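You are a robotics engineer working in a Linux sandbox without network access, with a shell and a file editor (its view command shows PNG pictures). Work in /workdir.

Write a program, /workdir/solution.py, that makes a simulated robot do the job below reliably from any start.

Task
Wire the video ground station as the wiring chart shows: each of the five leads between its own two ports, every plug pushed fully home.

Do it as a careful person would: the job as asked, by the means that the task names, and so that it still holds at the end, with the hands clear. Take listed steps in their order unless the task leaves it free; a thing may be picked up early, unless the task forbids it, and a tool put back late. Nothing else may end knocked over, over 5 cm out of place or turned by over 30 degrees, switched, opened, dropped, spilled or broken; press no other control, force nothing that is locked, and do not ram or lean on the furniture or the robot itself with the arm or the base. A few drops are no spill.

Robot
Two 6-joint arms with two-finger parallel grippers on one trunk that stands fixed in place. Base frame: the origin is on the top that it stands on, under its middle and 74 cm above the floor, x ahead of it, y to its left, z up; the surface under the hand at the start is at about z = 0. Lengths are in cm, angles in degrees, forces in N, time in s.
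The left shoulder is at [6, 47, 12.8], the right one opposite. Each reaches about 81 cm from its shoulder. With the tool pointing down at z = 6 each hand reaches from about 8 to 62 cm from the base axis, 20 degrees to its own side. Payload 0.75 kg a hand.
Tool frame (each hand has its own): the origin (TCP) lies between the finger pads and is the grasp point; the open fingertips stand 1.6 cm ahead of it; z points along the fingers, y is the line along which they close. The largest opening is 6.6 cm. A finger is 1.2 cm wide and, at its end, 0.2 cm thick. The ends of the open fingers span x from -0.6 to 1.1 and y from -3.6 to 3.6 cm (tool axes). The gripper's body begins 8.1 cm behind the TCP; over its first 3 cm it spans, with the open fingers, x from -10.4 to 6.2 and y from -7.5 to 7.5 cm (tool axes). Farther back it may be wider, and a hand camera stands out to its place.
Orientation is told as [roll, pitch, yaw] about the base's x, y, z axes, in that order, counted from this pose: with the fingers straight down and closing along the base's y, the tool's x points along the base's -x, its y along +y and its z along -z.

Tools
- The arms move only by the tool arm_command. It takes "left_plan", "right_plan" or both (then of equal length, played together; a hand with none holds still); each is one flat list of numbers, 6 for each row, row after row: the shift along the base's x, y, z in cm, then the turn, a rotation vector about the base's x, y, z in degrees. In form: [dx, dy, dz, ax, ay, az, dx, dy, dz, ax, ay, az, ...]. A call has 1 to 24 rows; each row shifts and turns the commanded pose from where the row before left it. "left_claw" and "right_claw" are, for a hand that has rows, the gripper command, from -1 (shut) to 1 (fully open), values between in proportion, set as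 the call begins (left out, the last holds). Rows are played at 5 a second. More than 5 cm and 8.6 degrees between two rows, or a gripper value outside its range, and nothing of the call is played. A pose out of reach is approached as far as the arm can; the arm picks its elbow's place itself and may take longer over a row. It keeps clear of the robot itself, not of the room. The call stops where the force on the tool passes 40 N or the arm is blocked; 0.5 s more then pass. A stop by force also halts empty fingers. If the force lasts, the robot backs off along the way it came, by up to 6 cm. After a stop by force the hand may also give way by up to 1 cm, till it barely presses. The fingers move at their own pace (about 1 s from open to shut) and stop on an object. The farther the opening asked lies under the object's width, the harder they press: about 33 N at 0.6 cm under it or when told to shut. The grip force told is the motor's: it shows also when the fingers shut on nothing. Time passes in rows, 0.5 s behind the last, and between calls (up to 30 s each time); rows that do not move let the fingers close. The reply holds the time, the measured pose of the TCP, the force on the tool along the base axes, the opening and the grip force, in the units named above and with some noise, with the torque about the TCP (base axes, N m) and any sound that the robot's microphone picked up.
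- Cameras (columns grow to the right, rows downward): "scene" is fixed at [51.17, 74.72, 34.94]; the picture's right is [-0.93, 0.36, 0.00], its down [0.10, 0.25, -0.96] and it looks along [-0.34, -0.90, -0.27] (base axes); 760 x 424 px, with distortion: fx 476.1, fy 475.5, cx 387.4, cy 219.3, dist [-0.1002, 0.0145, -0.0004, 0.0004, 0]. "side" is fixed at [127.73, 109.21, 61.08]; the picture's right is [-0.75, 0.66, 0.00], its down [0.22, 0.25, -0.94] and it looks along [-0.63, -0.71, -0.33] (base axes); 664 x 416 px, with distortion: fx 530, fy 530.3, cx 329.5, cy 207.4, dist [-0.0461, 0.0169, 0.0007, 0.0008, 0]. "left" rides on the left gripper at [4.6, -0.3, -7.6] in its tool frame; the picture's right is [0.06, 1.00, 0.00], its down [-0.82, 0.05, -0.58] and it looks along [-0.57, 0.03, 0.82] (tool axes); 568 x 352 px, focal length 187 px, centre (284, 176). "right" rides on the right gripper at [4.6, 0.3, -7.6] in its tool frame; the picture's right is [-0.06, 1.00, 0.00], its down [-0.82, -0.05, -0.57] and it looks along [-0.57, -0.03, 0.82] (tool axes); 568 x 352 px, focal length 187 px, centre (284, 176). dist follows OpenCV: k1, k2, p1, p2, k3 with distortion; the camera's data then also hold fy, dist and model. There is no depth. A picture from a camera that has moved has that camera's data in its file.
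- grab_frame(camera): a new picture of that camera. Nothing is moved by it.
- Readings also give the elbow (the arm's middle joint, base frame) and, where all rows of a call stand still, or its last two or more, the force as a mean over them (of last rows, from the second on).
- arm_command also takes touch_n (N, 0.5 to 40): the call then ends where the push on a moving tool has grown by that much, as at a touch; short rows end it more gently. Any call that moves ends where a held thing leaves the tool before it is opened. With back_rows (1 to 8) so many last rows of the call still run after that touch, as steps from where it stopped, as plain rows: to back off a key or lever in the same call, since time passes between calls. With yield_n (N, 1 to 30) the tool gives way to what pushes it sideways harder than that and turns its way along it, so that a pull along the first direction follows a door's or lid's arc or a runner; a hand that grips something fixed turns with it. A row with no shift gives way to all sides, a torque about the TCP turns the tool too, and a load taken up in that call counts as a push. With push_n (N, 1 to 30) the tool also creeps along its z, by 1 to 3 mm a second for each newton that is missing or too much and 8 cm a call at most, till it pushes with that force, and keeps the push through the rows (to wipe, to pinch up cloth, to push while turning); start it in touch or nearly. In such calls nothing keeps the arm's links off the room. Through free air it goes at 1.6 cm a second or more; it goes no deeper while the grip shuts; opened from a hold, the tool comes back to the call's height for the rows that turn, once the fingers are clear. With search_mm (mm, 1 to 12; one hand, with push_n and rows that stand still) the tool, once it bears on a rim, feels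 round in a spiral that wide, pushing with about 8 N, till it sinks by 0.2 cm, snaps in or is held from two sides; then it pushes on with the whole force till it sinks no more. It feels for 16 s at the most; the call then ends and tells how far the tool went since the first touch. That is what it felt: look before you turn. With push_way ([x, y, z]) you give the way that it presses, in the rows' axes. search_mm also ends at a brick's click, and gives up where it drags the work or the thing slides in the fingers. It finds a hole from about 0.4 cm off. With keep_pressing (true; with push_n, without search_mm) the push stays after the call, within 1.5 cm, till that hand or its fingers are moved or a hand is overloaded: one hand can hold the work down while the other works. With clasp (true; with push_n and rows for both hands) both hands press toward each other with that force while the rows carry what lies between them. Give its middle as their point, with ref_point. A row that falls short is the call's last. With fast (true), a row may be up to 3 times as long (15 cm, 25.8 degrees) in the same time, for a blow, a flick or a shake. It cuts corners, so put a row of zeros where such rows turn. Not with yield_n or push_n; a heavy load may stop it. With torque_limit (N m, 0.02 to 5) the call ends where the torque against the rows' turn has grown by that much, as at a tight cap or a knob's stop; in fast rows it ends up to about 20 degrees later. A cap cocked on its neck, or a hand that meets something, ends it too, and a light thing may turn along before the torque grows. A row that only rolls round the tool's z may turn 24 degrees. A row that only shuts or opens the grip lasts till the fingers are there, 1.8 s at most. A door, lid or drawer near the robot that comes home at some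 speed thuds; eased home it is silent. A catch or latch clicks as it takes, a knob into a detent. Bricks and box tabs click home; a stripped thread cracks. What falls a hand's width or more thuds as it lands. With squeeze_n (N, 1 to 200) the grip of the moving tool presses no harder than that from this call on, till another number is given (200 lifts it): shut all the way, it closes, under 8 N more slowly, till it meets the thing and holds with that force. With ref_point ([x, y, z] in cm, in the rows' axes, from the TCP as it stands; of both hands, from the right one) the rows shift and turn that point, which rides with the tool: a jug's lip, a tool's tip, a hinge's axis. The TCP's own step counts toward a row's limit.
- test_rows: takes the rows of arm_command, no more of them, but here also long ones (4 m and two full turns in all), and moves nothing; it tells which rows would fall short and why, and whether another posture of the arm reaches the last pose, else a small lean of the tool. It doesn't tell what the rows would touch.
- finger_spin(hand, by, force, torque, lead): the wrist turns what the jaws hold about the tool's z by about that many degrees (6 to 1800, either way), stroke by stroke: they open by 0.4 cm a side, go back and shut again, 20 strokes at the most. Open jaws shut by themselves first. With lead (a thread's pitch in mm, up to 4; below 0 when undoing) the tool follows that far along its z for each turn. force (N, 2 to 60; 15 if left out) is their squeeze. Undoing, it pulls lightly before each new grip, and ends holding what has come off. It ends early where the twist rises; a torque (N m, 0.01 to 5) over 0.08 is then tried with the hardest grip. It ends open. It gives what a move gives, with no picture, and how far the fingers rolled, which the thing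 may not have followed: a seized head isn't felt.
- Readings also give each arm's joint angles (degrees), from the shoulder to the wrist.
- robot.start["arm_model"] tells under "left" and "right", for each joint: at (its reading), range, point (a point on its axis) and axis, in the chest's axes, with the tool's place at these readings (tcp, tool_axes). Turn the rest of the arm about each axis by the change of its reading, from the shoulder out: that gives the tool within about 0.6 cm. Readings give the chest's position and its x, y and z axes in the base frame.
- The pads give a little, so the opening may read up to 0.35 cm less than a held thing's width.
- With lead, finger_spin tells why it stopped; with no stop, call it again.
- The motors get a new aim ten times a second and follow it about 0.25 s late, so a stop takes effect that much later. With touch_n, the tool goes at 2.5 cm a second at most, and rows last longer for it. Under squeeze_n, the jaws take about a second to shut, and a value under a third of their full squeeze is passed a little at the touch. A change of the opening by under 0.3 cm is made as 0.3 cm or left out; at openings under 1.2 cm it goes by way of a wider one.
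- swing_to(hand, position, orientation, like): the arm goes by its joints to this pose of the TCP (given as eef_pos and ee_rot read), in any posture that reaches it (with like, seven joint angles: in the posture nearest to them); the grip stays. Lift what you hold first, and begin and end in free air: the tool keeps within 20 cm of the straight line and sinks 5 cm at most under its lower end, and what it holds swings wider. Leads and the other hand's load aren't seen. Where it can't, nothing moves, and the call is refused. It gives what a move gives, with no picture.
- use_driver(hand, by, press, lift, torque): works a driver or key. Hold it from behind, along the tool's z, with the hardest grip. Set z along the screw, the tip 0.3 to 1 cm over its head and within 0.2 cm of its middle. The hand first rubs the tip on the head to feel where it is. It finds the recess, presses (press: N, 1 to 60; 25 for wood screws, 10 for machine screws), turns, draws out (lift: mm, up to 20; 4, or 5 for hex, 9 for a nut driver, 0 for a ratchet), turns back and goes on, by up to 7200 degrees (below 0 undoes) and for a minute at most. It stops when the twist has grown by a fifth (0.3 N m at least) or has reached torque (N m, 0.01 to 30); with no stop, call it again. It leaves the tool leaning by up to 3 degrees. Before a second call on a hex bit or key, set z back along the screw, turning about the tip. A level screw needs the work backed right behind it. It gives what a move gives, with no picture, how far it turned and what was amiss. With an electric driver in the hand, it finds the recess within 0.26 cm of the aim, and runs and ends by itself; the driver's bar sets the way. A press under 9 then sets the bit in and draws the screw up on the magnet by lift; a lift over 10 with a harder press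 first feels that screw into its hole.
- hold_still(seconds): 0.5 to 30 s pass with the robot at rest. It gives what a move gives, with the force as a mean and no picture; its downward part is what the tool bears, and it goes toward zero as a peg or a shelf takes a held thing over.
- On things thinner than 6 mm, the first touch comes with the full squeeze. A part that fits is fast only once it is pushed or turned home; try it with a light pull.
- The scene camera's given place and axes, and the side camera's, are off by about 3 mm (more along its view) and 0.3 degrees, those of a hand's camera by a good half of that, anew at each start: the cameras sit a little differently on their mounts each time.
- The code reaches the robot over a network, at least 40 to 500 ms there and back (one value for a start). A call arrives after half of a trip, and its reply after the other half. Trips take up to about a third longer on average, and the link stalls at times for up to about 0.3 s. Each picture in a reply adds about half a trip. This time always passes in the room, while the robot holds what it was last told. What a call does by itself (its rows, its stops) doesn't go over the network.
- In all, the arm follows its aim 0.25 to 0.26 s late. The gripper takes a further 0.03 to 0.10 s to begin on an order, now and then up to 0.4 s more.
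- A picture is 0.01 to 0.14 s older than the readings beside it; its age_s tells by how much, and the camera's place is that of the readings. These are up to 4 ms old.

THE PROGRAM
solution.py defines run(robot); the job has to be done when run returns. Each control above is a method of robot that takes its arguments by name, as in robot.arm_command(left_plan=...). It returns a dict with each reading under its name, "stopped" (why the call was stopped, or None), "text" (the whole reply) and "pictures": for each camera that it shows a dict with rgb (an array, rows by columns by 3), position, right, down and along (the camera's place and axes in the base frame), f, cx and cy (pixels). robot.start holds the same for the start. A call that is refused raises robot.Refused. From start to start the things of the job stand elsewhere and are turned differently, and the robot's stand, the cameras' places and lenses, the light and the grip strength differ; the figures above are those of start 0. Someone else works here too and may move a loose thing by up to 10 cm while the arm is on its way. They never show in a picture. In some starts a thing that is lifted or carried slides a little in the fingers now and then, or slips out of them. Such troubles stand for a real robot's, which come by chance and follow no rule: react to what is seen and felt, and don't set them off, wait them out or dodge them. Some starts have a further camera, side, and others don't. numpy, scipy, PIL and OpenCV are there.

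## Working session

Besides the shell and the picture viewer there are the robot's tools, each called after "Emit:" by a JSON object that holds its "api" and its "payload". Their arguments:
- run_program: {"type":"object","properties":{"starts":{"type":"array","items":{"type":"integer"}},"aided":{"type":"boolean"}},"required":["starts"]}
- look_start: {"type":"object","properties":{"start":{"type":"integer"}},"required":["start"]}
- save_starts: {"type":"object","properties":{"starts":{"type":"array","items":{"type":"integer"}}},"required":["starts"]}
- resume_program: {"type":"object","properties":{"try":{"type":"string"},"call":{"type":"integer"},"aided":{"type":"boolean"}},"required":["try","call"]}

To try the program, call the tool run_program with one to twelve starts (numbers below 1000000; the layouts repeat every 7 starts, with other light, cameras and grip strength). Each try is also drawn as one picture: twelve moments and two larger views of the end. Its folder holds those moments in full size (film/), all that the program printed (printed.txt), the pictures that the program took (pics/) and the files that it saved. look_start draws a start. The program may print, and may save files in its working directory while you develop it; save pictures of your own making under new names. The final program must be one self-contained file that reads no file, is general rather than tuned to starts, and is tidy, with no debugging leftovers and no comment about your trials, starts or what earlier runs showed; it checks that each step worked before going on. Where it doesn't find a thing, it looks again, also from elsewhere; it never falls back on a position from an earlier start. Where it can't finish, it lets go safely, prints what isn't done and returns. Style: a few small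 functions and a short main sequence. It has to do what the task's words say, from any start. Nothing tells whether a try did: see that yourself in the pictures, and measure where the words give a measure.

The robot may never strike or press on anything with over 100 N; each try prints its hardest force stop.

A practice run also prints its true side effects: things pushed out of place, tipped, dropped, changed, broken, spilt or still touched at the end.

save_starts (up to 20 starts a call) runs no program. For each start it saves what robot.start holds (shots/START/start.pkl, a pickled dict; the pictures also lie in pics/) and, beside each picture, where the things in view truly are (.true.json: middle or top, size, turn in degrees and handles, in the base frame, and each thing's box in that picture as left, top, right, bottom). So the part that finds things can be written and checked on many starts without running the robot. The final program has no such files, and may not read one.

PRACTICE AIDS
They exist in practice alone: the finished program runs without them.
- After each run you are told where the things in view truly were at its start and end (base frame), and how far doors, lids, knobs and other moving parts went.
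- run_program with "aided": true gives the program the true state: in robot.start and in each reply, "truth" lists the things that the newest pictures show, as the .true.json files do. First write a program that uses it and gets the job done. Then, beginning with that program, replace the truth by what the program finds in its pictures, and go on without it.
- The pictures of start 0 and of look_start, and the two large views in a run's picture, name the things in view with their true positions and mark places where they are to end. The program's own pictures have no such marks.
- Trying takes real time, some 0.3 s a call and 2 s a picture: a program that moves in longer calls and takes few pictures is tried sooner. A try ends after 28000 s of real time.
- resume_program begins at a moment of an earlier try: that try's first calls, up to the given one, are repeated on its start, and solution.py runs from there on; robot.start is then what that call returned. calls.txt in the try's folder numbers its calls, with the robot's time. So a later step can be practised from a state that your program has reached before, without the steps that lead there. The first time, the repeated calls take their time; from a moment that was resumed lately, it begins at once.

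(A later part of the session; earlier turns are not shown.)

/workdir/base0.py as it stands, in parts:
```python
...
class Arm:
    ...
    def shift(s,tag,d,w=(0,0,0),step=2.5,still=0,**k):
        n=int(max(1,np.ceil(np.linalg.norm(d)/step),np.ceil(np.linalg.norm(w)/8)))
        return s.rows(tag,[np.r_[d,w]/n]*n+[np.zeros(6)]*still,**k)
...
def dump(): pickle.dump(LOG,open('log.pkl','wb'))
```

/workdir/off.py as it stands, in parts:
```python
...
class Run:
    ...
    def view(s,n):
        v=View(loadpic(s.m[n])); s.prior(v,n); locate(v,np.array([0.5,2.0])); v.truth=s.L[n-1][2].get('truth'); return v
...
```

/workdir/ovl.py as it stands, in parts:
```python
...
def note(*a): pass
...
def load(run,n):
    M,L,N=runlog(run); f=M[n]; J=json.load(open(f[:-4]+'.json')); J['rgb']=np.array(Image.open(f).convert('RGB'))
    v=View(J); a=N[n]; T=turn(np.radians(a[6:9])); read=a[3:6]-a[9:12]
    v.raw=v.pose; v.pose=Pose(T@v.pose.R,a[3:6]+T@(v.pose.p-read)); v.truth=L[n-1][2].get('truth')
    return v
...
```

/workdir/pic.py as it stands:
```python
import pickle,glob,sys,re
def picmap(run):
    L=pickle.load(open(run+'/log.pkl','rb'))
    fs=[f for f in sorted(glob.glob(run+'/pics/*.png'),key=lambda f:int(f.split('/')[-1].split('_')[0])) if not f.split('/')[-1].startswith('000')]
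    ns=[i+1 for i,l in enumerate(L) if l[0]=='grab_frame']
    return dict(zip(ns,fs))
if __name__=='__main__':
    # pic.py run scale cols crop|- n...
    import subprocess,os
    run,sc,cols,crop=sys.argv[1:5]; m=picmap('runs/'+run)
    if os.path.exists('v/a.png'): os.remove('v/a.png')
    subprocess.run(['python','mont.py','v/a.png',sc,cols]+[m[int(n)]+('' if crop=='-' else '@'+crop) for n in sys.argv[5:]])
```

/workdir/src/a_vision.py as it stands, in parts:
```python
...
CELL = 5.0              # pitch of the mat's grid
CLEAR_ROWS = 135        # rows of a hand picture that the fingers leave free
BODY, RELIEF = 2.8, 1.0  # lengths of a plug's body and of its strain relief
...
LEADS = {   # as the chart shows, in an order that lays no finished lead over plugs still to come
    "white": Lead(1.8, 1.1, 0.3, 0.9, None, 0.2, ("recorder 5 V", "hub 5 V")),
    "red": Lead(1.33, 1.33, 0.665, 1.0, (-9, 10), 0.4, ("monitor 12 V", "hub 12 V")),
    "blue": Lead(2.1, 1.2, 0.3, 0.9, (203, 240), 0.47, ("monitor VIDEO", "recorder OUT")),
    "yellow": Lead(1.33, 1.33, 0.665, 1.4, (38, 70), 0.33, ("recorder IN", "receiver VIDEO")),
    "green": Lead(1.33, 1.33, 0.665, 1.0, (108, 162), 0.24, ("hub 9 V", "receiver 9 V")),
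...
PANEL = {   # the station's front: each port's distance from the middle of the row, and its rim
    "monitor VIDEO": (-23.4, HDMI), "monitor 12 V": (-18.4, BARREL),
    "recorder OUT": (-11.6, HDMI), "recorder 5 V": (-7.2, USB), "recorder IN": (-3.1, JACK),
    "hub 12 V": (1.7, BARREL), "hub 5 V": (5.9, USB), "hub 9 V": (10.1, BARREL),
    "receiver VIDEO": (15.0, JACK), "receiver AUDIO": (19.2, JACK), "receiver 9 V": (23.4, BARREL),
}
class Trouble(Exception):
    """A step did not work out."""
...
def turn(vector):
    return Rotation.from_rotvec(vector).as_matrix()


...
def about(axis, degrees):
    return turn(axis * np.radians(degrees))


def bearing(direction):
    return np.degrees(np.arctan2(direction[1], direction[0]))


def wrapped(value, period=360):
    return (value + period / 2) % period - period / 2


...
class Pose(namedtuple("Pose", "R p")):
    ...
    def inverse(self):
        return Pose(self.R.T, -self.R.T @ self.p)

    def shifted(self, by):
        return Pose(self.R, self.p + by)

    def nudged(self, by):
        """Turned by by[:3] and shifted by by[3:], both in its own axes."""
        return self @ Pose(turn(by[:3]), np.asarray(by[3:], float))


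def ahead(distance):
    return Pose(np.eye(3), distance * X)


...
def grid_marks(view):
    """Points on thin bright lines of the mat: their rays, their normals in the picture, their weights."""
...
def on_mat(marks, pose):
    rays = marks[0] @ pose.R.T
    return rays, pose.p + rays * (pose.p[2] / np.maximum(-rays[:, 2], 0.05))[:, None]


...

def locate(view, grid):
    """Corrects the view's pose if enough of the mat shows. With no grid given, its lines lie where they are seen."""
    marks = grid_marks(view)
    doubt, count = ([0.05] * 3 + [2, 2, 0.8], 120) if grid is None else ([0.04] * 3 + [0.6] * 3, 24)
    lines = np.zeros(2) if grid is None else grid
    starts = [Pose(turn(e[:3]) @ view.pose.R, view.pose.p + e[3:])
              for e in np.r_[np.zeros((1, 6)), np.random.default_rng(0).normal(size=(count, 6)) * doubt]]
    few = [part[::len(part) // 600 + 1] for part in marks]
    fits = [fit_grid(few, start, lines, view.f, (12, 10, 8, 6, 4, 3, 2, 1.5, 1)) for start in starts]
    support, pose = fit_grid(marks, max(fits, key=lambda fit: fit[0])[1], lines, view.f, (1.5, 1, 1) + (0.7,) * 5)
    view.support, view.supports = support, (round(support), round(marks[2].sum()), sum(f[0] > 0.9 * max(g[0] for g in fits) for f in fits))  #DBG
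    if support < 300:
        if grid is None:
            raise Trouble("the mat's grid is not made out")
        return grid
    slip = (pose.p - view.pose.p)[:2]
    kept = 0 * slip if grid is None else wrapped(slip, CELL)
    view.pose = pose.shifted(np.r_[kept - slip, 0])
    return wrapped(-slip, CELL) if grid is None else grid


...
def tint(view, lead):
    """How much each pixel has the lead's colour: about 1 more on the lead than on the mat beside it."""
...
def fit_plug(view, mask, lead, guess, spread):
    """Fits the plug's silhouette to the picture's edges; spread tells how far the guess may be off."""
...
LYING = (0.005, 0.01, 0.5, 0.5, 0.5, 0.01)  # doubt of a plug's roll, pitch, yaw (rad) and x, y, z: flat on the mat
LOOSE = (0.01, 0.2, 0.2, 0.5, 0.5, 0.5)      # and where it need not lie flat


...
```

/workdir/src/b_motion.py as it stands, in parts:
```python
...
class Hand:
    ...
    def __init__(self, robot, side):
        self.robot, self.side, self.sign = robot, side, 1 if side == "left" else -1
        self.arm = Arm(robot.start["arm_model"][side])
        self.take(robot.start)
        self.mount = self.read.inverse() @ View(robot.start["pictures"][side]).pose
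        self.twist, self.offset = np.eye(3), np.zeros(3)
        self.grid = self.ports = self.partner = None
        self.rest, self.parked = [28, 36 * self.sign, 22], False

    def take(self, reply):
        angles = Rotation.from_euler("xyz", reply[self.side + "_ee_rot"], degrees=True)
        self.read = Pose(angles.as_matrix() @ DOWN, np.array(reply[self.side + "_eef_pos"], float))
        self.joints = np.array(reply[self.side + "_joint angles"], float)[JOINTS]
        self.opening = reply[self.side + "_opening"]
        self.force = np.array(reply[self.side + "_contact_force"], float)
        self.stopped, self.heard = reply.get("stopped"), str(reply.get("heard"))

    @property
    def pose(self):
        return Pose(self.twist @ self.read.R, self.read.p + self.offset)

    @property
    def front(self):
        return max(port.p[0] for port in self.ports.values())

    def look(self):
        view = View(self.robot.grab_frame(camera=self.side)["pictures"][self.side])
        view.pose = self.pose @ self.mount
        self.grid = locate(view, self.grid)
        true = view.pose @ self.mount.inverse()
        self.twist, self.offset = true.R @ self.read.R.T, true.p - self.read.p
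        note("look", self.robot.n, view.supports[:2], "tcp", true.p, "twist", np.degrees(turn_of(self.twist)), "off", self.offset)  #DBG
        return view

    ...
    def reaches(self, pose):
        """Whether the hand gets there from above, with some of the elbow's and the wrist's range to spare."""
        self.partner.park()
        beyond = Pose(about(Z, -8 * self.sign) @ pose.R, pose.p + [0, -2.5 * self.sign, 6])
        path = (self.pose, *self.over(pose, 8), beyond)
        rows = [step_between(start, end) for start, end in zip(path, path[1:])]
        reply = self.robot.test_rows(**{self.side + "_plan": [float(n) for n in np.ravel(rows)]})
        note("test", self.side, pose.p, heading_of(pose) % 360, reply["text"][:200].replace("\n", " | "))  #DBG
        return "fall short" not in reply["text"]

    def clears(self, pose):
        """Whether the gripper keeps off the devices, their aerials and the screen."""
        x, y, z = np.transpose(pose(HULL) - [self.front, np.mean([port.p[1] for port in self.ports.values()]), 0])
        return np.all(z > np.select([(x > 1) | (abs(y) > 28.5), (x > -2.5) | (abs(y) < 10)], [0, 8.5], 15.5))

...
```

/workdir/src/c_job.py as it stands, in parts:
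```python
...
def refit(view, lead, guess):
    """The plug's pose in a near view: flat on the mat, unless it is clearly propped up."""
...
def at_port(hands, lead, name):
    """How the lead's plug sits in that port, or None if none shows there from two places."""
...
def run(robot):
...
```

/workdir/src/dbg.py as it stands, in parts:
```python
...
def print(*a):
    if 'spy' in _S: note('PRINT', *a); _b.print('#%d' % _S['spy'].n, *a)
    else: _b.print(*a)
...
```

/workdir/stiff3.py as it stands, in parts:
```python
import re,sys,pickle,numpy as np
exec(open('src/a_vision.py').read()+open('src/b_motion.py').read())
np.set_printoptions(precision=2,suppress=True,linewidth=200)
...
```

```bash
cd /workdir && cat src/c_job.py
```

```text
# ---------------------------------------------------------------- finding things

Seat = namedtuple("Seat", "plug home")      # a plug that is seen in a port, and whether it is fully in


def survey(hand):
    """Finds the ports as this hand's camera sees them, from farther back if need be."""
    for back in (0, 3, 6):
        try:
            hand.grid = None
            hand.look_from(leaning(180, 0, [26 + back, 14 * hand.sign, 13 + back / 2]))
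            spots = [(20, 24, 9), (18, 18, 7), (20, 12, 9), (18, 6, 7), (20, 0, 9)]
            hand.ports = find_ports([hand.look_from(leaning(180, 25, [x + back, y * hand.sign, z])) for x, y, z in spots])
            note("port", hand.ports["hub 5 V"].p - np.r_[hand.grid, 0])  #DBG
            return
        except Trouble as trouble:
            print(f"{hand.side} hand: {trouble}")
    raise Trouble("the station is not found")


def agree(hands):
    """Shifts the hands' frames to their mean, so that a place means the same to both."""
    middles = [hand.ports["hub 12 V"].p * [1, 1, 0] for hand in hands]
    for hand, middle in zip(hands, middles):
        shift = np.mean(middles, axis=0) - middle
        hand.grid, hand.offset = hand.grid + shift[:2], hand.offset + shift
        hand.ports = {name: port.shifted(shift) for name, port in hand.ports.items()}


def hand_for(hands, y):
    """The hand on that side; in the middle, the one that is at work."""
    return max(hands, key=lambda hand: hand.sign * y - 6 * hand.parked)


def search(hands, lead, around, count):
    """Looks over the table, from around that y outward, till so many loose plugs of the lead are seen."""
    spots = [(x, y) for x in (9, 17, 24) for y in (-38, -26, -14, 0, 14, 26, 38) if x < 24 or y]
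    found = []
    for done, (x, y) in enumerate(sorted(spots, key=lambda spot: spot[0] + abs(spot[1] - around))):
        hand = hand_for(hands, y)
        if hand.opening < 4:
            hand.grip(WIDEST)
        view = hand.look_from(leaning(180, 15, [hand.front + x, y, 12]))
        for plug in find_plugs(view, lead, hand.front):
            if all(np.linalg.norm(plug.p - other.p) > 2.5 for other in found):
                found.append(plug)
        if len(found) >= (count if done < 4 else 1):
            break
    return found[:count]


def close_look(hand, lead, near):
    """The pose of the plug that lies about there, seen from close above."""
    heading = 180 + np.clip(wrapped(bearing(near.R[:, 0]) - 180), -15, 15)
    x = max(near.p[0], hand.front + 4)
    y = hand.sign * max(hand.sign * near.p[1], 0.55 * (x - 28))     # where the arm is not stretched
    view = hand.look_from(leaning(heading, 20, [x, y, 7]))
    plugs = [plug for plug in find_plugs(view, lead, hand.front) if np.linalg.norm(plug.p - near.p) < 3.5]
    if not plugs:
        raise Trouble("the plug is not where it was seen")
    return refit(view, lead, min(plugs, key=lambda plug: np.linalg.norm(plug.p - near.p)))


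def refit(view, lead, guess):
    """The plug's pose in a near view: flat on the mat, unless it is clearly propped up."""
    mask = tint(view, lead)
    loose, match = fit_plug(view, mask, lead, guess, LOOSE)
    note("refit", match, _desc(loose), _true(lead, loose))  #DBG
    if match < 0.4:
        raise Trouble("the plug is not where it was seen")
    if abs(loose.R[2, 0]) > 0.08 or loose.p[2] - lead.height / 2 > 0.033 * np.linalg.norm(loose.p - view.pose.p):
        return loose
    flat = Pose(about(Z, bearing(loose.R[:, 0])), np.r_[loose.p[:2], lead.height / 2])
    return fit_plug(view, mask, lead, flat, LYING)[0]


def at_port(hands, lead, name):
    """How the lead's plug sits in that port, or None if none shows there from two places."""
    hand = hand_for(hands, 2 * hands[0].ports[name].p[1])
    home = hand.ports[name] @ ahead(-BODY / 2)
    for above in ([1.5, 0, 4.5], [3, hand.sign, 6]):
        view = hand.look_from(leaning(180, 25, home.p + above))
        mask = tint(view, lead)
        fits = [fit_plug(view, mask, lead, home @ ahead(-out), (0.01, 0.03, 0.03, 0.5, 0.1, 0.04)) for out in (0, 0.6)]
        plug, match = max(fits, key=lambda fit: fit[1])
        note("at_port", name, match, (home.inverse() @ plug).p, _desc(plug), _true(lead, plug))  #DBG
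        if match > 0.35:
            return Seat(plug, (home.inverse() @ plug).p[0] > -0.2)
    return None


# ---------------------------------------------------------------- handling a plug

Grip = namedtuple("Grip", "plug fitted")    # in the tool's frame: the plug as taken, and its outline's free fit
Hold = namedtuple("Hold", "swerve tilt")    # the hand's turn from the plug's heading, and its lean
HOLDS = [Hold(swerve, 30) for swerve in (0, 15, -15, 30, -30)]      # these serve for plugging in
MAKESHIFTS = [Hold(swerve, tilt) for tilt in (5, 45, -25)           # and these for laying it elsewhere
              for swerve in (0, 180, 30, -30, 150, 210)]


def straddling(lead, plug, hold):
    """The tool pose with the fingertips beside the plug, down to its underside."""
    tips = plug([0.1, 0, 0]) + (0.6 * np.sin(np.radians(abs(hold.tilt))) - lead.height / 2) * Z
    return leaning(bearing(plug.R[:, 0]) + hold.swerve, hold.tilt, tips) @ Pose(np.eye(3), -FINGERTIPS)


def choose_hold(hands, lead, plug, name):
    """The hand and hold to take the plug with, and whether they also bring it into the port."""
    y = hands[0].ports[name].p[1]
    near, far = sorted(hands, key=lambda hand: -hand.sign * (4 * y + plug.p[1]))
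    holds = HOLDS if plug.R[0, 0] < 0.2 else []
    choices = [(hand, hold, hand.sign * y > -4.5 and hold in HOLDS)
               for hand in (near, far) for hold in holds + MAKESHIFTS]
    for hand, hold, direct in sorted(choices, key=lambda choice: not choice[2]):
        pose = straddling(lead, plug, hold)
        twist = hand.wrist(heading_of(pose)) - hand.wrist(180 if hold.swerve < 90 else 0)   # what the cord would get
        if abs(twist) < 185 and hand.clears(pose) and hand.reaches(pose):
            return hand, hold, direct
    raise Trouble("the plug lies out of reach")


def pick(hand, lead, plug, hold):
    """Takes the plug and measures how it sits in the fingers."""
    hand.grip(lead.width + 1.1 + 0.03 * abs(wrapped(hold.swerve, 180)))
    plug = refit(hand.look_from(straddling(lead, plug, hold).shifted(3.5 * Z)), lead, plug)
    plug = refit(hand.look_from(straddling(lead, plug, hold).shifted(1.7 * Z)), lead, plug)
    goal = straddling(lead, plug, hold)
    hand.lower(goal.shifted(-0.3 * Z))
    if hand.pose.p[2] > goal.p[2] + 0.3:    # a finger stands on something that lies beside the plug
        hand.grip(lead.width + 0.3)
        hand.lower(goal.shifted(-0.3 * Z))
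    note("bottom", step_between(goal, hand.pose))  #DBG
    hand.grip(0)
    if not -0.3 < hand.opening - lead.width < 0.1:
        raise Trouble("the fingers did not close on the plug alone")
    view = hand.look()
    aside = (plug.inverse() @ hand.pose)(FINGERTIPS)[1]
    aligned = about(Z, wrapped(heading_of(hand.pose) - bearing(plug.R[:, 0]), 180)) @ plug.R
    plug = refit(view, lead, Pose(aligned, plug(aside * Y)))
    note("held", _desc(plug), _true(lead, plug))  #DBG
    fitted = fit_plug(view, tint(view, lead), lead, plug, LOOSE)[0]
    return Grip(hand.pose.inverse() @ plug, hand.pose.inverse() @ fitted)


def holds_plug(hand, lead):
    return hand.opening > lead.width - 0.5


def find_tip(hand, lead, grip):
    """The pose of the plug's tip in the tool's frame: as it was taken, unless it is seen to have slid."""
    view = hand.look()
    if not holds_plug(hand, lead):
        raise Trouble("the plug slipped out")
    mask, length = tint(view, lead), ahead(BODY / 2 + lead.pin)
    slides = ((0, 0), (0.2, 0), (-0.2, 0), (0, 0.4), (0, -0.4))
    fits = [fit_plug(view, mask, lead, (hand.pose @ grip.fitted).nudged([0, a, 0, x, 0, 0]), LOOSE) for a, x in slides]
    fitted, match = max(fits, key=lambda fit: fit[1] + 0.05 * (fit is fits[0]))
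    taken = grip.plug @ length
    tip = hand.pose.inverse() @ fitted @ grip.fitted.inverse() @ taken
    slid = taken.inverse() @ tip
    note("find_tip", np.array([f[1] for f in fits]), slid.p, np.degrees(turn_of(slid.R)), _desc(hand.pose @ grip.plug), _true(lead, hand.pose @ grip.plug))  #DBG
    if match < 0.35 or np.linalg.norm(turn_of(slid.R)) > 0.16 or np.linalg.norm(slid.p) > 0.6:
        raise Trouble("the plug has shifted in the fingers")
    return tip if np.linalg.norm(slid.p) > 0.13 or np.linalg.norm(turn_of(slid.R)) > 0.05 else taken


def line_up(hand, tip, port):
    """Brings the tip before the port, always by the same slanting stroke, so that the joints' friction repeats."""
    goal = port @ ahead(-0.5) @ tip.inverse()
    if not hand.clears(goal.shifted(-1.5 * X)):
        raise Trouble("the plug has shifted in the fingers")
    for _ in range(6):
        miss = hand.pose(tip.p) - goal(tip.p)
        note("miss", miss, step_between(goal, hand.pose)[3:])  #DBG
        if np.abs(miss) @ [0.2, 1, 1] < 0.12:
            return
        end = goal.shifted(0.3 * miss.clip(-0.2, 0.2))
        hand.move(end.shifted([1.3, -hand.sign, -0.9]), end, pace=0.5, rest=1)


def depth(hand, tip, port):
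    return port.inverse()(hand.pose(tip.p))[0]


# Forces in N: into the port, away from the arm's shoulder, upward. The small parts offset the arm's drift under load.
RISING = [(push, 0.2 * push, -0.3 * push) for push in (0, 5, 10, 14, 17, 20)]
ROCKING = [(21, aside, up) for up in (-6, -11, -2) for aside in (18, 4)]
SHOVE = [(35, 7, -10)]
PULLING = [(-pull, 0, 0) for pull in (3, 6, 9, 12, 15)]


def lean_on(hand, tip, port, forces):
    """Bears on the plug with one force after the other, till it snaps in, has missed the port or is out."""
    start, joints = hand.pose, hand.joints
    aim, borne, reached = joints, np.zeros(3), depth(hand, tip, port)
    for force in np.multiply(forces, [1, hand.sign, 1]):
        step = (force[0] >= 0) * max(depth(hand, tip, port) - reached, 0.25 - reached, 0)
        last, aim = aim, aim + hand.arm.turns(hand.joints, np.r_[step * port.R[:, 0], 0, 0, 0], port.R @ (force - borne))
        borne, reached, gently = force, reached + step, force[0] < 30
        if gently:
            aim[0] = np.clip(aim[0], hand.joints[0] - STRAIN, hand.joints[0] + STRAIN)
        hand.follow([hand.arm.tool(last), hand.arm.tool(aim)], pace=0.6 if gently else 5, rest=1)
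        note("lean", (port.inverse() @ hand.pose @ tip).p, np.degrees(turn_of((port.inverse() @ hand.pose @ tip).R)), hand.force, force)  #DBG
        snapped, outside = "snap" in hand.heard, depth(hand, tip, port) < (0.12 if force[0] >= 10 else -0.4)
        if hand.stopped or snapped or outside:
            break
    note("leaned", (port.inverse() @ hand.pose @ tip).p, hand.force, force[0], snapped, hand.stopped)  #DBG
    if not hand.stopped:
        eased = joints + hand.arm.turns(joints, step_between(start, hand.pose), np.zeros(3))
        hand.follow([hand.arm.tool(aim), hand.arm.tool(eased)], pace=1.2, rest=1)
    return snapped


def insert(hand, lead, grip, port):
    """Carries the held plug to the port, unless it hangs there already, and pushes it in."""
    if np.linalg.norm(hand.pose(grip.plug(BODY / 2 * X)) - port.p) > 1.2:
        hand.move(*hand.over(port @ ahead(-3 - lead.pin - BODY / 2) @ grip.plug.inverse(), 7.5), pace=1.5, rest=1)
        if hand.stopped:
            raise Trouble("the plug did not get to the port")
    for higher in (0, 0, 0.1, -0.1):
        aim = port.shifted(higher * Z)
        for _ in range(2):
            tip = find_tip(hand, lead, grip)
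            if depth(hand, tip, port) < 0.1:
                line_up(hand, tip, aim)
        if lean_on(hand, tip, aim, RISING + ROCKING + SHOVE):
            return
        lean_on(hand, tip, aim, PULLING)
        if depth(hand, tip, port) > 0.1:    # it is fast: let go and look
            return
    raise Trouble("the plug does not go in")


def set_down(hand, lead, grip, y):
    """Lays the held plug on the mat, pointing at the station."""
    pose = Pose(about(Z, 180), np.array([hand.front + 9, y, lead.height / 2])) @ grip.plug.inverse()
    hand.move(hand.pose.shifted([1.5, 0, 0.5]))
    hand.move(*hand.over(pose.shifted(2.5 * Z), 7), pace=1.5)
    hand.lower(pose)


def connect(hands, lead, plug, name):
    """Takes the plug and pushes it into that port, or else lays it down where it is easier to take."""
    if plug.p[2] < 2:
        plug = close_look(hand_for(hands, plug.p[1] + hands[0].ports[name].p[1]), lead, plug)
    hand, hold, direct = choose_hold(hands, lead, plug, name)
    port, grip = hand.ports[name], None
    note("HOLD", hand.side, hold, direct)  #DBG
    try:
        grip = pick(hand, lead, plug, hold)
        if not direct:
            raise Trouble("the plug needs another hold")
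        insert(hand, lead, grip, port)
    except Trouble:
        if grip and holds_plug(hand, lead):
            set_down(hand, lead, grip, hand.sign * np.clip(hand.sign * port.p[1], -2, 25))
        raise
    finally:
        hand.grip(lead.width + 1.1)
        hand.move(hand.pose.shifted([0.5, 0, 4]), pace=1)


# ---------------------------------------------------------------- the job

def pair_up(plugs, ys, failures):
    """The loose plug and the free port to do next: left to left, right to right, and away from the other plug."""
    if len(plugs) == 1:
        return plugs[0], min(ys, key=lambda name: abs(ys[name] - plugs[0].p[1]))
    plugs, names = sorted(plugs, key=lambda plug: plug.p[1]), sorted(ys, key=ys.get)
    first = max((0, 1), key=lambda k: abs(ys[names[k]] - plugs[1 - k].p[1]))
    first = (first + failures // 2) % 2
    return plugs[first], names[first]


def wire(hands, colour, seats):
    """Plugs the lead into both of its ports; seats holds what was last seen at each port."""
    lead = LEADS[colour]
    around = 1.3 * np.mean([hands[0].ports[name].p[1] for name in lead.ports])
    for failures in range(8):
        short = [name for name in lead.ports if seats[name] and not seats[name].home]
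        free = {name: hands[0].ports[name].p[1] for name in lead.ports if not seats[name]}
        if short:
            plug, name = seats[short[0]].plug, short[0]
        elif free and (plugs := search(hands, lead, around, len(free))):
            plug, name = pair_up(plugs, free, failures)
            around = np.mean([plug.p[1] for plug in plugs])
        else:
            return
        note("JOB", colour, name, _desc(plug), _true(lead, plug))  #DBG
        try:
            connect(hands, lead, plug, name)
        except Trouble as trouble:
            print(f"{colour} lead, {name}: {trouble}")
        seats[name] = at_port(hands, lead, name)


def undone(seats):
    return [name for name, seat in seats.items() if not (seat and seat.home)]


def run(robot):
    hands = left, right = Hand(robot, "left"), Hand(robot, "right")
    left.partner, right.partner = right, left
    leads = {name: lead for name in reversed(PANEL) for lead in LEADS.values() if name in lead.ports}
    seats = dict.fromkeys(leads)
    try:
        for hand in hands:
            hand.swing_clear()
        for hand in hands:
            survey(hand)
        agree(hands)
        for _ in range(2):
            for colour in LEADS:
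                wire(hands, colour, seats)
            seats = {name: at_port(hands, lead, name) for name, lead in leads.items()}
            if not undone(seats):
                break
    except (Trouble, robot.Refused) as trouble:
        print(trouble)
    for hand in hands:
        hand.park()
    print("Not pushed home: " + ", ".join(undone(seats)) if undone(seats) else "All five leads are wired.")
```

```bash
cd /workdir && cat shape2.py ovl.py seg.py && ls runs | tail -5 && ls runs/024* | head -20
```

```text
import sys,glob,os; exec(open('ovl.py').read().split("if __name__")[0])
from multiprocessing import Pool
def cases(run):
    out=[]
    for l in open(f'runs/{run}/notes.txt'):
        if l.startswith('JOB'): col=l.split()[1]; k=0
        if l.startswith('look'): n=int(l.split()[1])
        if l.startswith('refit') and 'TRUE' in l:
            v=[float(x) for x in re.findall(r'-?\d+\.?\d*',l)]
            m,x,y,z,hd,p,dx,dy,dz,yaw,tp=v[:11]
            if col in('red','green','yellow') and m>0.5 and z-dz<1.2 and abs(dy)<1 and y<27: out.append((n,col,k,np.array([x-dx,y-dy,z-dz]),yaw,tp))
            k+=1
    return out
VAR=[(1.33,.665,0),(1.3,.55,1),(1.3,.5,1),(1.3,.45,1),(1.3,.4,1),(1.32,.5,1)]
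def work(run):
    R=[]
    for n,col,k,p,yaw,tp in cases(run):
        v=load(run,n); m=tint(v,LEADS[col]); row=[]
        for w,r,free in VAR:
            lead=LEADS[col]._replace(width=w,height=w,corner=r); SOLIDS[lead]=solids(lead)
            g=Pose(about(Z,yaw),np.r_[p[:2],w/2])
            flats=[fit_plug(v,m,lead,g.nudged([a,0,0,0,0,0]),(0.4 if free else .005,)+LYING[1:]) for a in ((0,.4,.8,-.4) if free else (0,))]
            flat,fm=max(flats,key=lambda f:f[1])
            lo,lm=fit_plug(v,m,lead,flat,LOOSE)
            row.append((lo.p[2]-p[2],np.degrees(np.arcsin(-lo.R[2,0]))-tp,fm,lm,np.degrees(np.arcsin(flat.R[2,1])),k))
        R.append(row)
    return R
if __name__=='__main__':
    runs=[os.path.basename(r) for r in sorted(glob.glob('runs/024_start*'))]
    A=np.array(sum(Pool(4).map(work,runs),[])); pickle.dump(A,open('v/shape.pkl','wb'))
    for i,var in enumerate(VAR):
        for ks in((0,),(1,2),(3,)):
            a=A[np.isin(A[:,i,5],ks),i]; print(var,ks,len(a),'dz %.2f±%.2f max %.2f | dp %.1f±%.1f max %.1f | flat %.2f (min %.2f) loose %.2f'%(a[:,0].mean(),a[:,0].std(),a[:,0].max(),a[:,1].mean(),a[:,1].std(),abs(a[:,1]).max(),a[:,2].mean(),a[:,2].min(),a[:,3].mean()))
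# ovl.py run:call:colour:x,y,heading ... : flat fit (cyan) and loose fit (magenta) outlines, zoomed
import sys,re,json,pickle,numpy as np,cv2
from PIL import Image
def note(*a): pass
exec(open('src/a_vision.py').read())
from pic import picmap
from functools import lru_cache
np.set_printoptions(precision=2,suppress=True,linewidth=200)
@lru_cache(3)
def runlog(run):
    N={}
    for l in open(f'runs/{run}/notes.txt'):
        if l.startswith('look'):
            v=[float(x) for x in re.findall(r'-?\d+\.?\d*',l)]; N[int(v[0])]=np.array(v)
    return picmap('runs/'+run),pickle.load(open(f'runs/{run}/log.pkl','rb')),N
def load(run,n):
    M,L,N=runlog(run); f=M[n]; J=json.load(open(f[:-4]+'.json')); J['rgb']=np.array(Image.open(f).convert('RGB'))
    v=View(J); a=N[n]; T=turn(np.radians(a[6:9])); read=a[3:6]-a[9:12]
    v.raw=v.pose; v.pose=Pose(T@v.pose.R,a[3:6]+T@(v.pose.p-read)); v.truth=L[n-1][2].get('truth')
    return v
def draw(v,lead,poses,Zm=7,R=36):
    c=v.pixels(poses[0]([-0.5,0,0])).round().astype(int); o=c-R
    im=cv2.copyMakeBorder(v.rgb.astype(np.uint8),R,R,R,R,0)[c[1]:c[1]+2*R,c[0]:c[0]+2*R]
    im=cv2.resize(im,None,fx=Zm,fy=Zm,interpolation=cv2.INTER_CUBIC)
    for pose,col in zip(poses,[(0,255,255),(255,0,255)]):
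        for p in v.pixels(pose(outline(v,lead,pose)[0])): cv2.circle(im,tuple(((p-o+.5)*Zm).astype(int).tolist()),1,col,-1)
    return im
if __name__=='__main__':
    ims=[]
    for a in sys.argv[1:]:
        run,n,col,g=a.split(':'); x,y,h=map(float,g.split(',')); lead=LEADS[col]; v=load(run,int(n)); m=tint(v,lead)
        flat,m1=fit_plug(v,m,lead,Pose(about(Z,h),np.array([x,y,lead.height/2])),LYING); loose,m2=fit_plug(v,m,lead,flat,LOOSE)
        print(a,flat.p,round(m1,2),loose.p,round(m2,2),np.degrees(np.arcsin(-loose.R[2,0])).round(1)); ims.append(draw(v,lead,[flat,loose]))
    Image.fromarray(np.hstack(ims)).save('v/a.png')
import sys,re
run,a,b=sys.argv[1],int(sys.argv[2]),int(sys.argv[3]); skip=sys.argv[4].split(',') if len(sys.argv)>4 else []
n=0
for l in open('runs/'+run+'/notes.txt'):
    m=re.match(r'(?:  #|look )(\d+)',l)
    if m: n=int(m[1])
    if a<=n<=b and not any(l.strip().startswith(s) for s in skip): print(l.rstrip()[:int(sys.argv[5]) if len(sys.argv)>5 else 170])
024_start21
024_start22
024_start23
024_start24
024_start25
runs/024_start14:
calls.txt
film
film.png
log.pkl
notes.txt
pics
printed.txt
solution.py

runs/024_start15:
calls.txt
film
film.png
log.pkl
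notes.txt
pics
printed.txt
solution.py
```

View /workdir/start0/pics/000_scene.png

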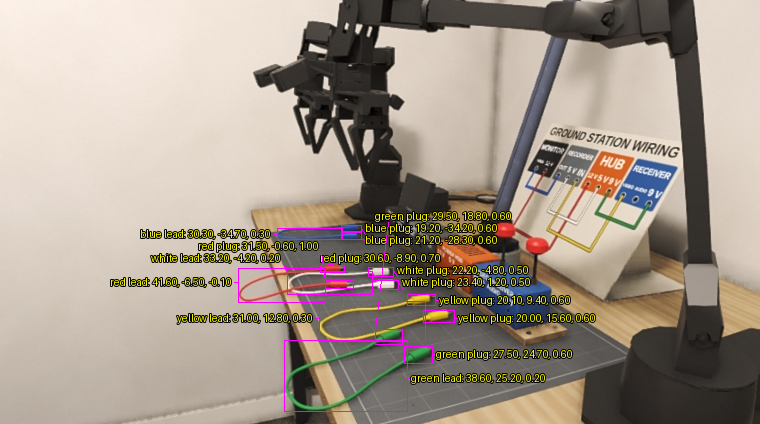

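```bash
cd /workdir && cat > offs.py <<'E'
import sys,re,glob,pickle,numpy as np,os
np.set_printoptions(precision=2,suppress=True,linewidth=200)
for r in sorted(glob.glob('runs/02[34]_start*')):
    L=pickle.load(open(r+'/log.pkl','rb')); D={'left':[],'right':[]}; first=True; nport=0
    for l in open(r+'/notes.txt'):
        if l.startswith('port '): nport+=1
        if l.startswith('look'):
            v=[float(x) for x in re.findall(r'-?\d+\.?\d*',l)]
            if nport>=2: D[L[int(v[0])-1][1]['camera']].append(v)
    s=''
    for h in D:
        a=np.array(D[h]); o=a[:,9:11]; m=np.median(o,0)
        s+=f' {h[0]} med {m} lo {o.min(0)-m} hi {o.max(0)-m} first {o[0]-m} minsup {a[:,1].min():.0f}'
    print(os.path.basename(r),s)
E
python offs.py
```

```text
023_start10  l med [-0.03  0.57] lo [-0.3  -0.34] hi [0.18 0.33] first [0.08 0.2 ] minsup 682 r med [-0.21 -0.2 ] lo [-0.19 -0.18] hi [0.2  0.18] first [ 0.04 -0.11] minsup 547
023_start11  l med [0.38 0.55] lo [-0.39 -0.35] hi [0.18 0.14] first [-0.01 -0.19] minsup 708 r med [-0.32  0.25] lo [-0.04 -0.13] hi [0.15 0.19] first [ 0.01 -0.06] minsup 513
023_start12  l med [0.39 0.07] lo [-0.19 -0.12] hi [0.19 0.19] first [-0.01 -0.06] minsup 619 r med [-0.41  1.39] lo [-0.21 -0.3 ] hi [0.64 0.15] first [-0.2  -0.15] minsup 546
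023_start13  l med [-0.18 -0.26] lo [-0.37 -0.26] hi [0.14 0.12] first [-0.09 -0.04] minsup 777 r med [ 0.27 -0.69] lo [-0.58 -0.12] hi [0.42 0.26] first [0.22 0.25] minsup 707
023_start7  l med [-0.13 -1.06] lo [-0.2  -0.15] hi [0.33 0.45] first [-0.12 -0.1 ] minsup 710 r med [ 0.27 -1.13] lo [-1.39 -0.67] hi [0.88 0.75] first [0.31 0.51] minsup 563
023_start8  l med [-0.08  0.5 ] lo [-0.25 -0.43] hi [0.22 0.29] first [-0.08 -0.27] minsup 647 r med [0.08 0.62] lo [-0.19 -0.5 ] hi [0.28 0.21] first [ 0.16 -0.5 ] minsup 643
023_start9  l med [0.28 0.07] lo [-0.09 -0.1 ] hi [0.04 0.07] first [0.01 0.04] minsup 684 r med [-0.01  0.34] lo [-0.2  -0.28] hi [0.21 0.12] first [-0.16 -0.05] minsup 527
024_start14  l med [ 0.06 -1.23] lo [-0.25 -0.12] hi [0.4  0.49] first [-0.21 -0.11] minsup 847 r med [ 0.21 -0.95] lo [-1.17 -0.8 ] hi [0.72 0.82] first [0.24 0.52] minsup 721
024_start15  l med [-0.44  0.45] lo [-0.27 -0.44] hi [0.25 0.38] first [-0.08 -0.32] minsup 646 r med [0.3  0.77] lo [-0.23 -0.48] hi [0.33 0.27] first [ 0.18 -0.48] minsup 561
024_start16  l med [ 0.18 -0.05] lo [-0.11 -0.14] hi [0.09 2.08] first [0.02 0.01] minsup 539 r med [0.03 0.4 ] lo [-0.15 -0.62] hi [0.36 0.04] first [-0.1  -0.05] minsup 804
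024_start17  l med [0.12 0.47] lo [-0.24 -0.26] hi [0.18 0.31] first [0.15 0.21] minsup 698 r med [-0.35 -0.21] lo [-0.14 -0.13] hi [0.14 0.14] first [ 0.02 -0.13] minsup 565
024_start18  l med [0.46 0.66] lo [-0.61 -0.43] hi [0.3  0.19] first [-0.11 -0.18] minsup 749 r med [-0.35  0.23] lo [-0.06 -0.17] hi [0.08 0.13] first [ 0.02 -0.05] minsup 626
024_start19  l med [0.43 0.17] lo [-0.21 -0.19] hi [0.15 0.13] first [-0.04 -0.14] minsup 573 r med [-0.12  1.43] lo [-0.29 -0.31] hi [0.5  0.12] first [-0.24 -0.18] minsup 653
024_start20  l med [-0.33 -0.22] lo [-0.23 -0.12] hi [0.09 0.12] first [-0.04 -0.04] minsup 830 r med [ 0.28 -0.71] lo [-0.64 -0.14] hi [0.3  0.27] first [0.13 0.23] minsup 715
024_start21  l med [-0.47 -1.18] lo [-0.2  -0.17] hi [0.42 0.35] first [-0.18  0.  ] minsup 739 r med [ 0.54 -0.98] lo [-1.46 -0.6 ] hi [0.76 1.17] first [0.3  0.58] minsup 596
024_start22  l med [-0.02  0.42] lo [-0.24 -0.45] hi [0.22 0.32] first [-0.07 -0.25] minsup 634 r med [0.13 0.93] lo [-0.25 -0.58] hi [0.34 0.27] first [ 0.16 -0.58] minsup 616
024_start23  l med [ 0.18 -5.1 ] lo [-0.22 -0.17] hi [0.18 7.1 ] first [0.05 5.05] minsup 370 r med [-0.03  0.4 ] lo [-0.17 -0.38] hi [0.28 0.08] first [-0.14  0.01] minsup 586
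024_start24  l med [-0.11  0.46] lo [-0.26 -0.43] hi [0.2  0.26] first [0.14 0.12] minsup 617 r med [-0.31 -0.15] lo [-0.19 -0.11] hi [0.2  0.15] first [ 0.09 -0.11] minsup 520
024_start25  l med [0.2  0.58] lo [-0.47 -0.34] hi [0.18 0.17] first [-0.07 -0.18] minsup 715 r med [-0.03  0.29] lo [-0.08 -0.1 ] hi [0.06 0.19] first [ 0.05 -0.1 ] minsup 504
```

```bash
cd /workdir && cp -r src old/src_024 && python - <<'E'
import re
def sub(path, old, new):
    s = open(path).read(); assert s.count(old) == 1, (path, old, s.count(old)); open(path, 'w').write(s.replace(old, new))
A, B, C = 'src/a_vision.py', 'src/b_motion.py', 'src/c_job.py'
s = open(A).read().replace('1.33, 1.33, 0.665', '1.32, 1.32, 0.5'); open(A, 'w').write(s)
sub(A, '''def locate(view, grid):
    """Corrects the view's pose if enough of the mat shows. With no grid given, its lines lie where they are seen."""
    marks = grid_marks(view)
''', '''def locate(view, grid, border):
    """Corrects the view's pose if enough of the mat shows. With no grid given, its lines lie where they are seen."""
    marks = grid_marks(view)
    marks = [part[on_mat(marks, view.pose)[1][:, 1] < border] for part in marks]
''')
sub(A, '''CLEAR_ROWS = 135 ''', '''MAT_LEFT = 34           # how far it runs to the left of the station's middle; the border line beyond is off that pitch
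CLEAR_ROWS = 135 ''')
sub(A, '''LOOSE = (0.01, 0.2, 0.2, 0.5, 0.5, 0.5)      # and where it need not lie flat
''', '''ROLLING = (0.4, *LYING[1:])                 # the same for a plug that is nearly round
LOOSE = (0.01, 0.2, 0.2, 0.5, 0.5, 0.5)     # and where it need not lie flat
''')
sub(B, '''        self.twist, self.offset = np.eye(3), np.zeros(3)
''', '''        self.twist, self.offset, self.usual = np.eye(3), np.zeros(3), np.zeros(3)   # errors of the readings
''')
sub(B, '''    def look(self):
''', '''    @property
    def middle(self):
        return np.mean([self.ports[name].p[1] - at for name, (at, _) in PANEL.items()])

    def look(self):
''')
sub(B, '''        self.grid = locate(view, self.grid)
        true = view.pose @ self.mount.inverse()
''', '''        self.grid = locate(view, self.grid, self.middle + MAT_LEFT if self.ports else np.inf)
        stray = (view.pose @ self.mount.inverse()).p - self.read.p - self.usual
        view.pose = view.pose.shifted(-np.round(stray / CELL) * [CELL, CELL, 0])     # all cells look alike
        true = view.pose @ self.mount.inverse()
''')
sub(B, "about(Z, -8 * self.sign)", "about(Z, -12 * self.sign)")
sub(B, "[self.front, np.mean([port.p[1] for port in self.ports.values()]), 0]", "[self.front, self.middle + 1, 0]")
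sub(C, '''        hand.grid, hand.offset = hand.grid + shift[:2], hand.offset + shift
''', '''        hand.grid = hand.grid + shift[:2]
        hand.offset = hand.usual = hand.offset + shift
''')
E
python - <<'E'
import numpy as np
print(np.mean([-23.4,-18.4,-11.6,-7.2,-3.1,1.7,5.9,10.1,15,19.2,23.4]))
E
```

```text
1.054545454545455
```

```bash
cd /workdir && python - <<'E'
def sub(path, old, new):
    s = open(path).read(); assert s.count(old) == 1, (path, old, s.count(old)); open(path, 'w').write(s.replace(old, new))
A, B, C = 'src/a_vision.py', 'src/b_motion.py', 'src/c_job.py'
sub(A, "MAT_LEFT = 34           # how far it runs to the left of the station's middle; the border line beyond is off that pitch",
       "MAT_LEFT = 33           # how far it runs to the left of the station's middle; the border beyond is off that pitch")
sub(B, "np.mean([self.ports[name].p[1] - at for name, (at, _) in PANEL.items()])", "np.mean([port.p[1] for port in self.ports.values()])")
sub(B, "self.middle + 1, 0]", "self.middle, 0]")
s = open(C).read()
a, b = s.index('def refit('), s.index('def at_port(')
s = s[:a] + '''def refit(view, lead, guess):
    """The plug's pose in a near view, with its roll left out: flat on the mat, unless it is clearly propped up."""
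    mask, level, sight = tint(view, lead), lead.height / 2, guess.p - view.pose.p
    starts = [guess]
    if guess.p[2] < 2:
        flat = Pose(about(Z, bearing(guess.R[:, 0])), guess.p + sight * (level - guess.p[2]) / sight[2])
        rolls, spread = ((0, 0.4, 0.8, -0.4), ROLLING) if lead.width == lead.height else ((0,), LYING)
        flat = best_of(fit_plug(view, mask, lead, flat.nudged([a, 0, 0, 0, 0, 0]), spread) for a in rolls)[0]
        starts = [flat, guess.nudged([roll_of(flat), 0, 0, 0, 0, 0])]
    loose, match = best_of(fit_plug(view, mask, lead, start, LOOSE) for start in starts)
    note("refit", match, _desc(loose), _true(lead, loose))  #DBG
    if match < 0.4:
        raise Trouble("the plug is not where it was seen")
    if guess.p[2] < 2 and abs(loose.R[2, 0]) < 0.1 and loose.p[2] - level < 0.033 * np.linalg.norm(sight):
        flat = Pose(about(Z, bearing(loose.R[:, 0])) @ turn(roll_of(flat) * X), np.r_[loose.p[:2], level])
        loose = fit_plug(view, mask, lead, flat, LYING)[0]
    return loose.nudged([-roll_of(loose), 0, 0, 0, 0, 0])


''' + s[b:]
open(C, 'w').write(s)
sub(A, '''def ahead(distance):
''', '''def roll_of(pose):
    return np.arctan2(pose.R[2, 1], pose.R[2, 2])


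def best_of(fits):
    return max(fits, key=lambda fit: fit[1])


def ahead(distance):
''')
E
cat > refb.py <<'E'
# offline check of refit against truth, on every refit picture of the given runs
import sys,glob,os; exec(open('ovl.py').read().split("if __name__")[0])
from multiprocessing import Pool
def _desc(*a): return ''
_true=_desc
src=open('src/c_job.py').read(); exec(src[src.index('def refit('):src.index('def at_port(')])
def cases(run):
    out=[]
    for l in open(f'runs/{run}/notes.txt'):
        if l.startswith('JOB'): col=l.split()[1]; k=0
        if l.startswith('look'): n=int(l.split()[1])
        if l.startswith('refit') and 'TRUE' in l:
            v=[float(x) for x in re.findall(r'-?\d+\.?\d*',l)]
            m,x,y,z,hd,p,dx,dy,dz,yaw,tp=v[:11]
            if m>0.5 and z-dz<2 and abs(dy)<1 and not (y>27 and run[-2:] in('23','16')): out.append((n,col,k,np.array([x-dx,y-dy,z-dz]),yaw,tp))
            k+=1
    return out
def work(run):
    R=[]; rng=np.random.default_rng(0); last=None
    for n,col,k,p,yaw,tp in cases(run):
        v=load(run,n); lead=LEADS[col]
        g=Pose(about(Z,yaw+rng.normal()*2),np.r_[p[:2]+rng.normal(size=2)*0.1,lead.height/2]) if k==0 or last is None or np.linalg.norm(last.p-p)>0.6 else last
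        try: f=refit(v,lead,g)
        except Trouble: R.append((run,n,col,k,None)); last=None; continue
        last=f
        R.append((run,n,col,k,np.r_[f.p-p,wrapped(bearing(f.R[:,0])-yaw),np.degrees(np.arcsin(-f.R[2,0]))-tp,tp,p[2]]))
    return R
if __name__=='__main__':
    runs=[os.path.basename(r) for r in sorted(glob.glob('runs/02[34]_start*'))]
    R=sum(Pool(4).map(work,runs),[]); pickle.dump(R,open('v/refb.pkl','wb'))
    print('fail',[r[:4] for r in R if r[4] is None])
    for col in LEADS:
        for ks in((0,),(1,2),(3,)):
            a=np.array([r[4] for r in R if r[2]==col and r[3] in ks and r[4] is not None]); print(col,ks,len(a),'mean',a[:,:5].mean(0),'sd',a[:,:5].std(0),'max',abs(a[:,:5]).max(0))
    for r in R:
        if r[4] is not None and r[3]>=2 and (abs(r[4][2])>0.25 or abs(r[4][4])>5 or abs(r[4][3])>5): print(r)
E
time python refb.py
```

```text
fail [('023_start11', 171, 'red', 3), ('023_start7', 352, 'yellow', 3), ('023_start8', 87, 'white', 3), ('023_start9', 243, 'blue', 3), ('024_start14', 88, 'white', 3), ('024_start15', 258, 'blue', 3), ('024_start16', 220, 'blue', 3), ('024_start16', 301, 'blue', 3), ('024_start21', 88, 'white', 3), ('024_start21', 259, 'blue', 3), ('024_start22', 641, 'red', 3)]
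white (0,) 39 mean [ 0.01 -0.06  0.05  0.08 -0.12] sd [0.14 0.14 0.   0.26 0.04] max [0.29 0.3  0.06 0.52 0.2 ]
white (1, 2) 78 mean [ 0.03 -0.06  0.05  0.17 -0.14] sd [0.16 0.14 0.   0.27 0.18] max [0.31 0.29 0.07 0.65 0.45]
white (3,) 36 mean [ 0.03 -0.06  0.05 -0.02 -0.11] sd [0.17 0.14 0.02 0.4  0.24] max [0.31 0.29 0.06 0.77 0.61]
red (0,) 43 mean [-0.03 -0.08  0.03  0.12 -0.38] sd [0.16 0.13 0.05 0.34 0.74] max [0.38 0.29 0.11 0.97 2.97]
red (1, 2) 86 mean [-0.01 -0.08  0.04  0.03 -0.42] sd [0.17 0.13 0.05 0.4  1.16] max [0.45 0.31 0.14 1.04 7.88]
red (3,) 39 mean [-0.01 -0.08  0.03 -0.07 -0.2 ] sd [0.2  0.14 0.05 0.5  1.23] max [0.53 0.3  0.09 1.31 6.76]
blue (0,) 45 mean [ 0.01 -0.08  0.01  0.09 -0.12] sd [0.16 0.12 0.02 0.34 0.35] max [0.36 0.29 0.13 0.93 1.55]
blue (1, 2) 90 mean [ 0.04 -0.06  0.01  0.03 -0.27] sd [0.16 0.13 0.03 0.36 0.98] max [0.31 0.3  0.19 0.81 6.71]
blue (3,) 39 mean [ 0.02 -0.06 -0.   -0.03 -0.02] sd [0.18 0.13 0.02 0.38 0.38] max [0.35 0.27 0.1  0.83 0.88]
yellow (0,) 38 mean [ 0.02 -0.05  0.05  0.21 -0.03] sd [0.14 0.14 0.04 0.41 0.54] max [0.28 0.24 0.15 1.09 2.32]
yellow (1, 2) 76 mean [ 0.03 -0.08  0.05  0.04  0.06] sd [0.14 0.13 0.03 0.46 0.19] max [0.29 0.27 0.08 1.3  0.94]
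yellow (3,) 33 mean [-0.   -0.08  0.02 -0.28 -0.38] sd [0.15 0.15 0.08 0.81 1.44] max [0.38 0.38 0.33 3.   6.7 ]
green (0,) 38 mean [-0.02 -0.05  0.06  0.37  0.1 ] sd [0.14 0.14 0.01 0.4  0.16] max [0.26 0.29 0.07 1.18 0.65]
green (1, 2) 76 mean [-0.   -0.06  0.06  0.04  0.22] sd [0.14 0.14 0.   0.37 0.41] max [0.31 0.3  0.08 0.8  2.59]
green (3,) 38 mean [ 0.01 -0.04  0.03 -0.42  0.18] sd [0.16 0.14 0.05 0.44 0.37] max [0.36 0.25 0.06 1.25 1.23]
('023_start11', 303, 'yellow', 3, array([-0.38, -0.38, -0.33, -0.17, -6.7 , -1.  ,  0.69]))
('023_start12', 119, 'red', 2, array([-0.45, -0.16, -0.14,  0.59, -7.88,  0.  ,  0.6 ]))
('023_start12', 129, 'red', 3, array([-0.53, -0.11, -0.08,  0.1 , -6.76,  0.  ,  0.6 ]))
('024_start23', 242, 'blue', 2, array([ 0.25,  0.22, -0.07, -0.7 , -6.41,  0.  ,  0.6 ]))
real	0m39.640s
user	1m13.237s
sys	0m2.029s
```

```bash
cd /workdir && cat > refb2.py <<'E'
exec(open('refb.py').read().split("def work")[0])
CUR={}
def note(*a): pass
def _desc(p): CUR['loose']=p; return ''
def _true(*a): return ''
def work(run):
    R=[]; rng=np.random.default_rng(0)
    for n,col,k,p,yaw,tp in cases(run):
        v=load(run,n); lead=LEADS[col]
        g=Pose(about(Z,yaw+rng.normal()*2),np.r_[p[:2]+rng.normal(size=2)*0.07,lead.height/2])
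        try: f=refit(v,lead,g)
        except Trouble: print('fail',run,n,col,k); continue
        lo=CUR['loose']
        R.append((run,n,col,k,np.array([lo.p[2]-lead.height/2,np.degrees(np.arcsin(-lo.R[2,0])),np.linalg.norm(lo.p-v.pose.p),p[2]-lead.height/2,tp])))
    return R
if __name__=='__main__':
    runs=[os.path.basename(r) for r in sorted(glob.glob('runs/02[34]_start*'))]
    R=sum(Pool(4).map(work,runs),[]); pickle.dump(R,open('v/refb2.pkl','wb'))
    import matplotlib; matplotlib.use('Agg'); import matplotlib.pyplot as plt
    fig,ax=plt.subplots(1,3,figsize=(15,5))
    for a,ks in zip(ax,((0,),(1,2),(3,))):
        A=np.array([r[4] for r in R if r[3] in ks]); s=a.scatter(A[:,1],A[:,0],c=A[:,4],cmap='coolwarm',vmin=-8,vmax=8,edgecolors='k',linewidths=.3); a.grid(); a.set_title(f'{ks} dist {A[:,2].mean():.1f}')
    plt.colorbar(s); plt.tight_layout(); plt.savefig('v/a.png',dpi=80)
    for r in R:
        if r[3]==3 and (abs(r[4][4])>=2 or abs(r[4][1])>3 or r[4][0]>0.2): print(r)
E
python refb2.py
```

```text
fail 023_start12 87 white 3Traceback (most recent call last):
  File "/workdir/refb2.py", line 19, in <module>
    import matplotlib; matplotlib.use('Agg'); import matplotlib.pyplot as plt
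    ^^^^^^^^^^^^^^^^^
ModuleNotFoundError: No module named 'matplotlib'
```

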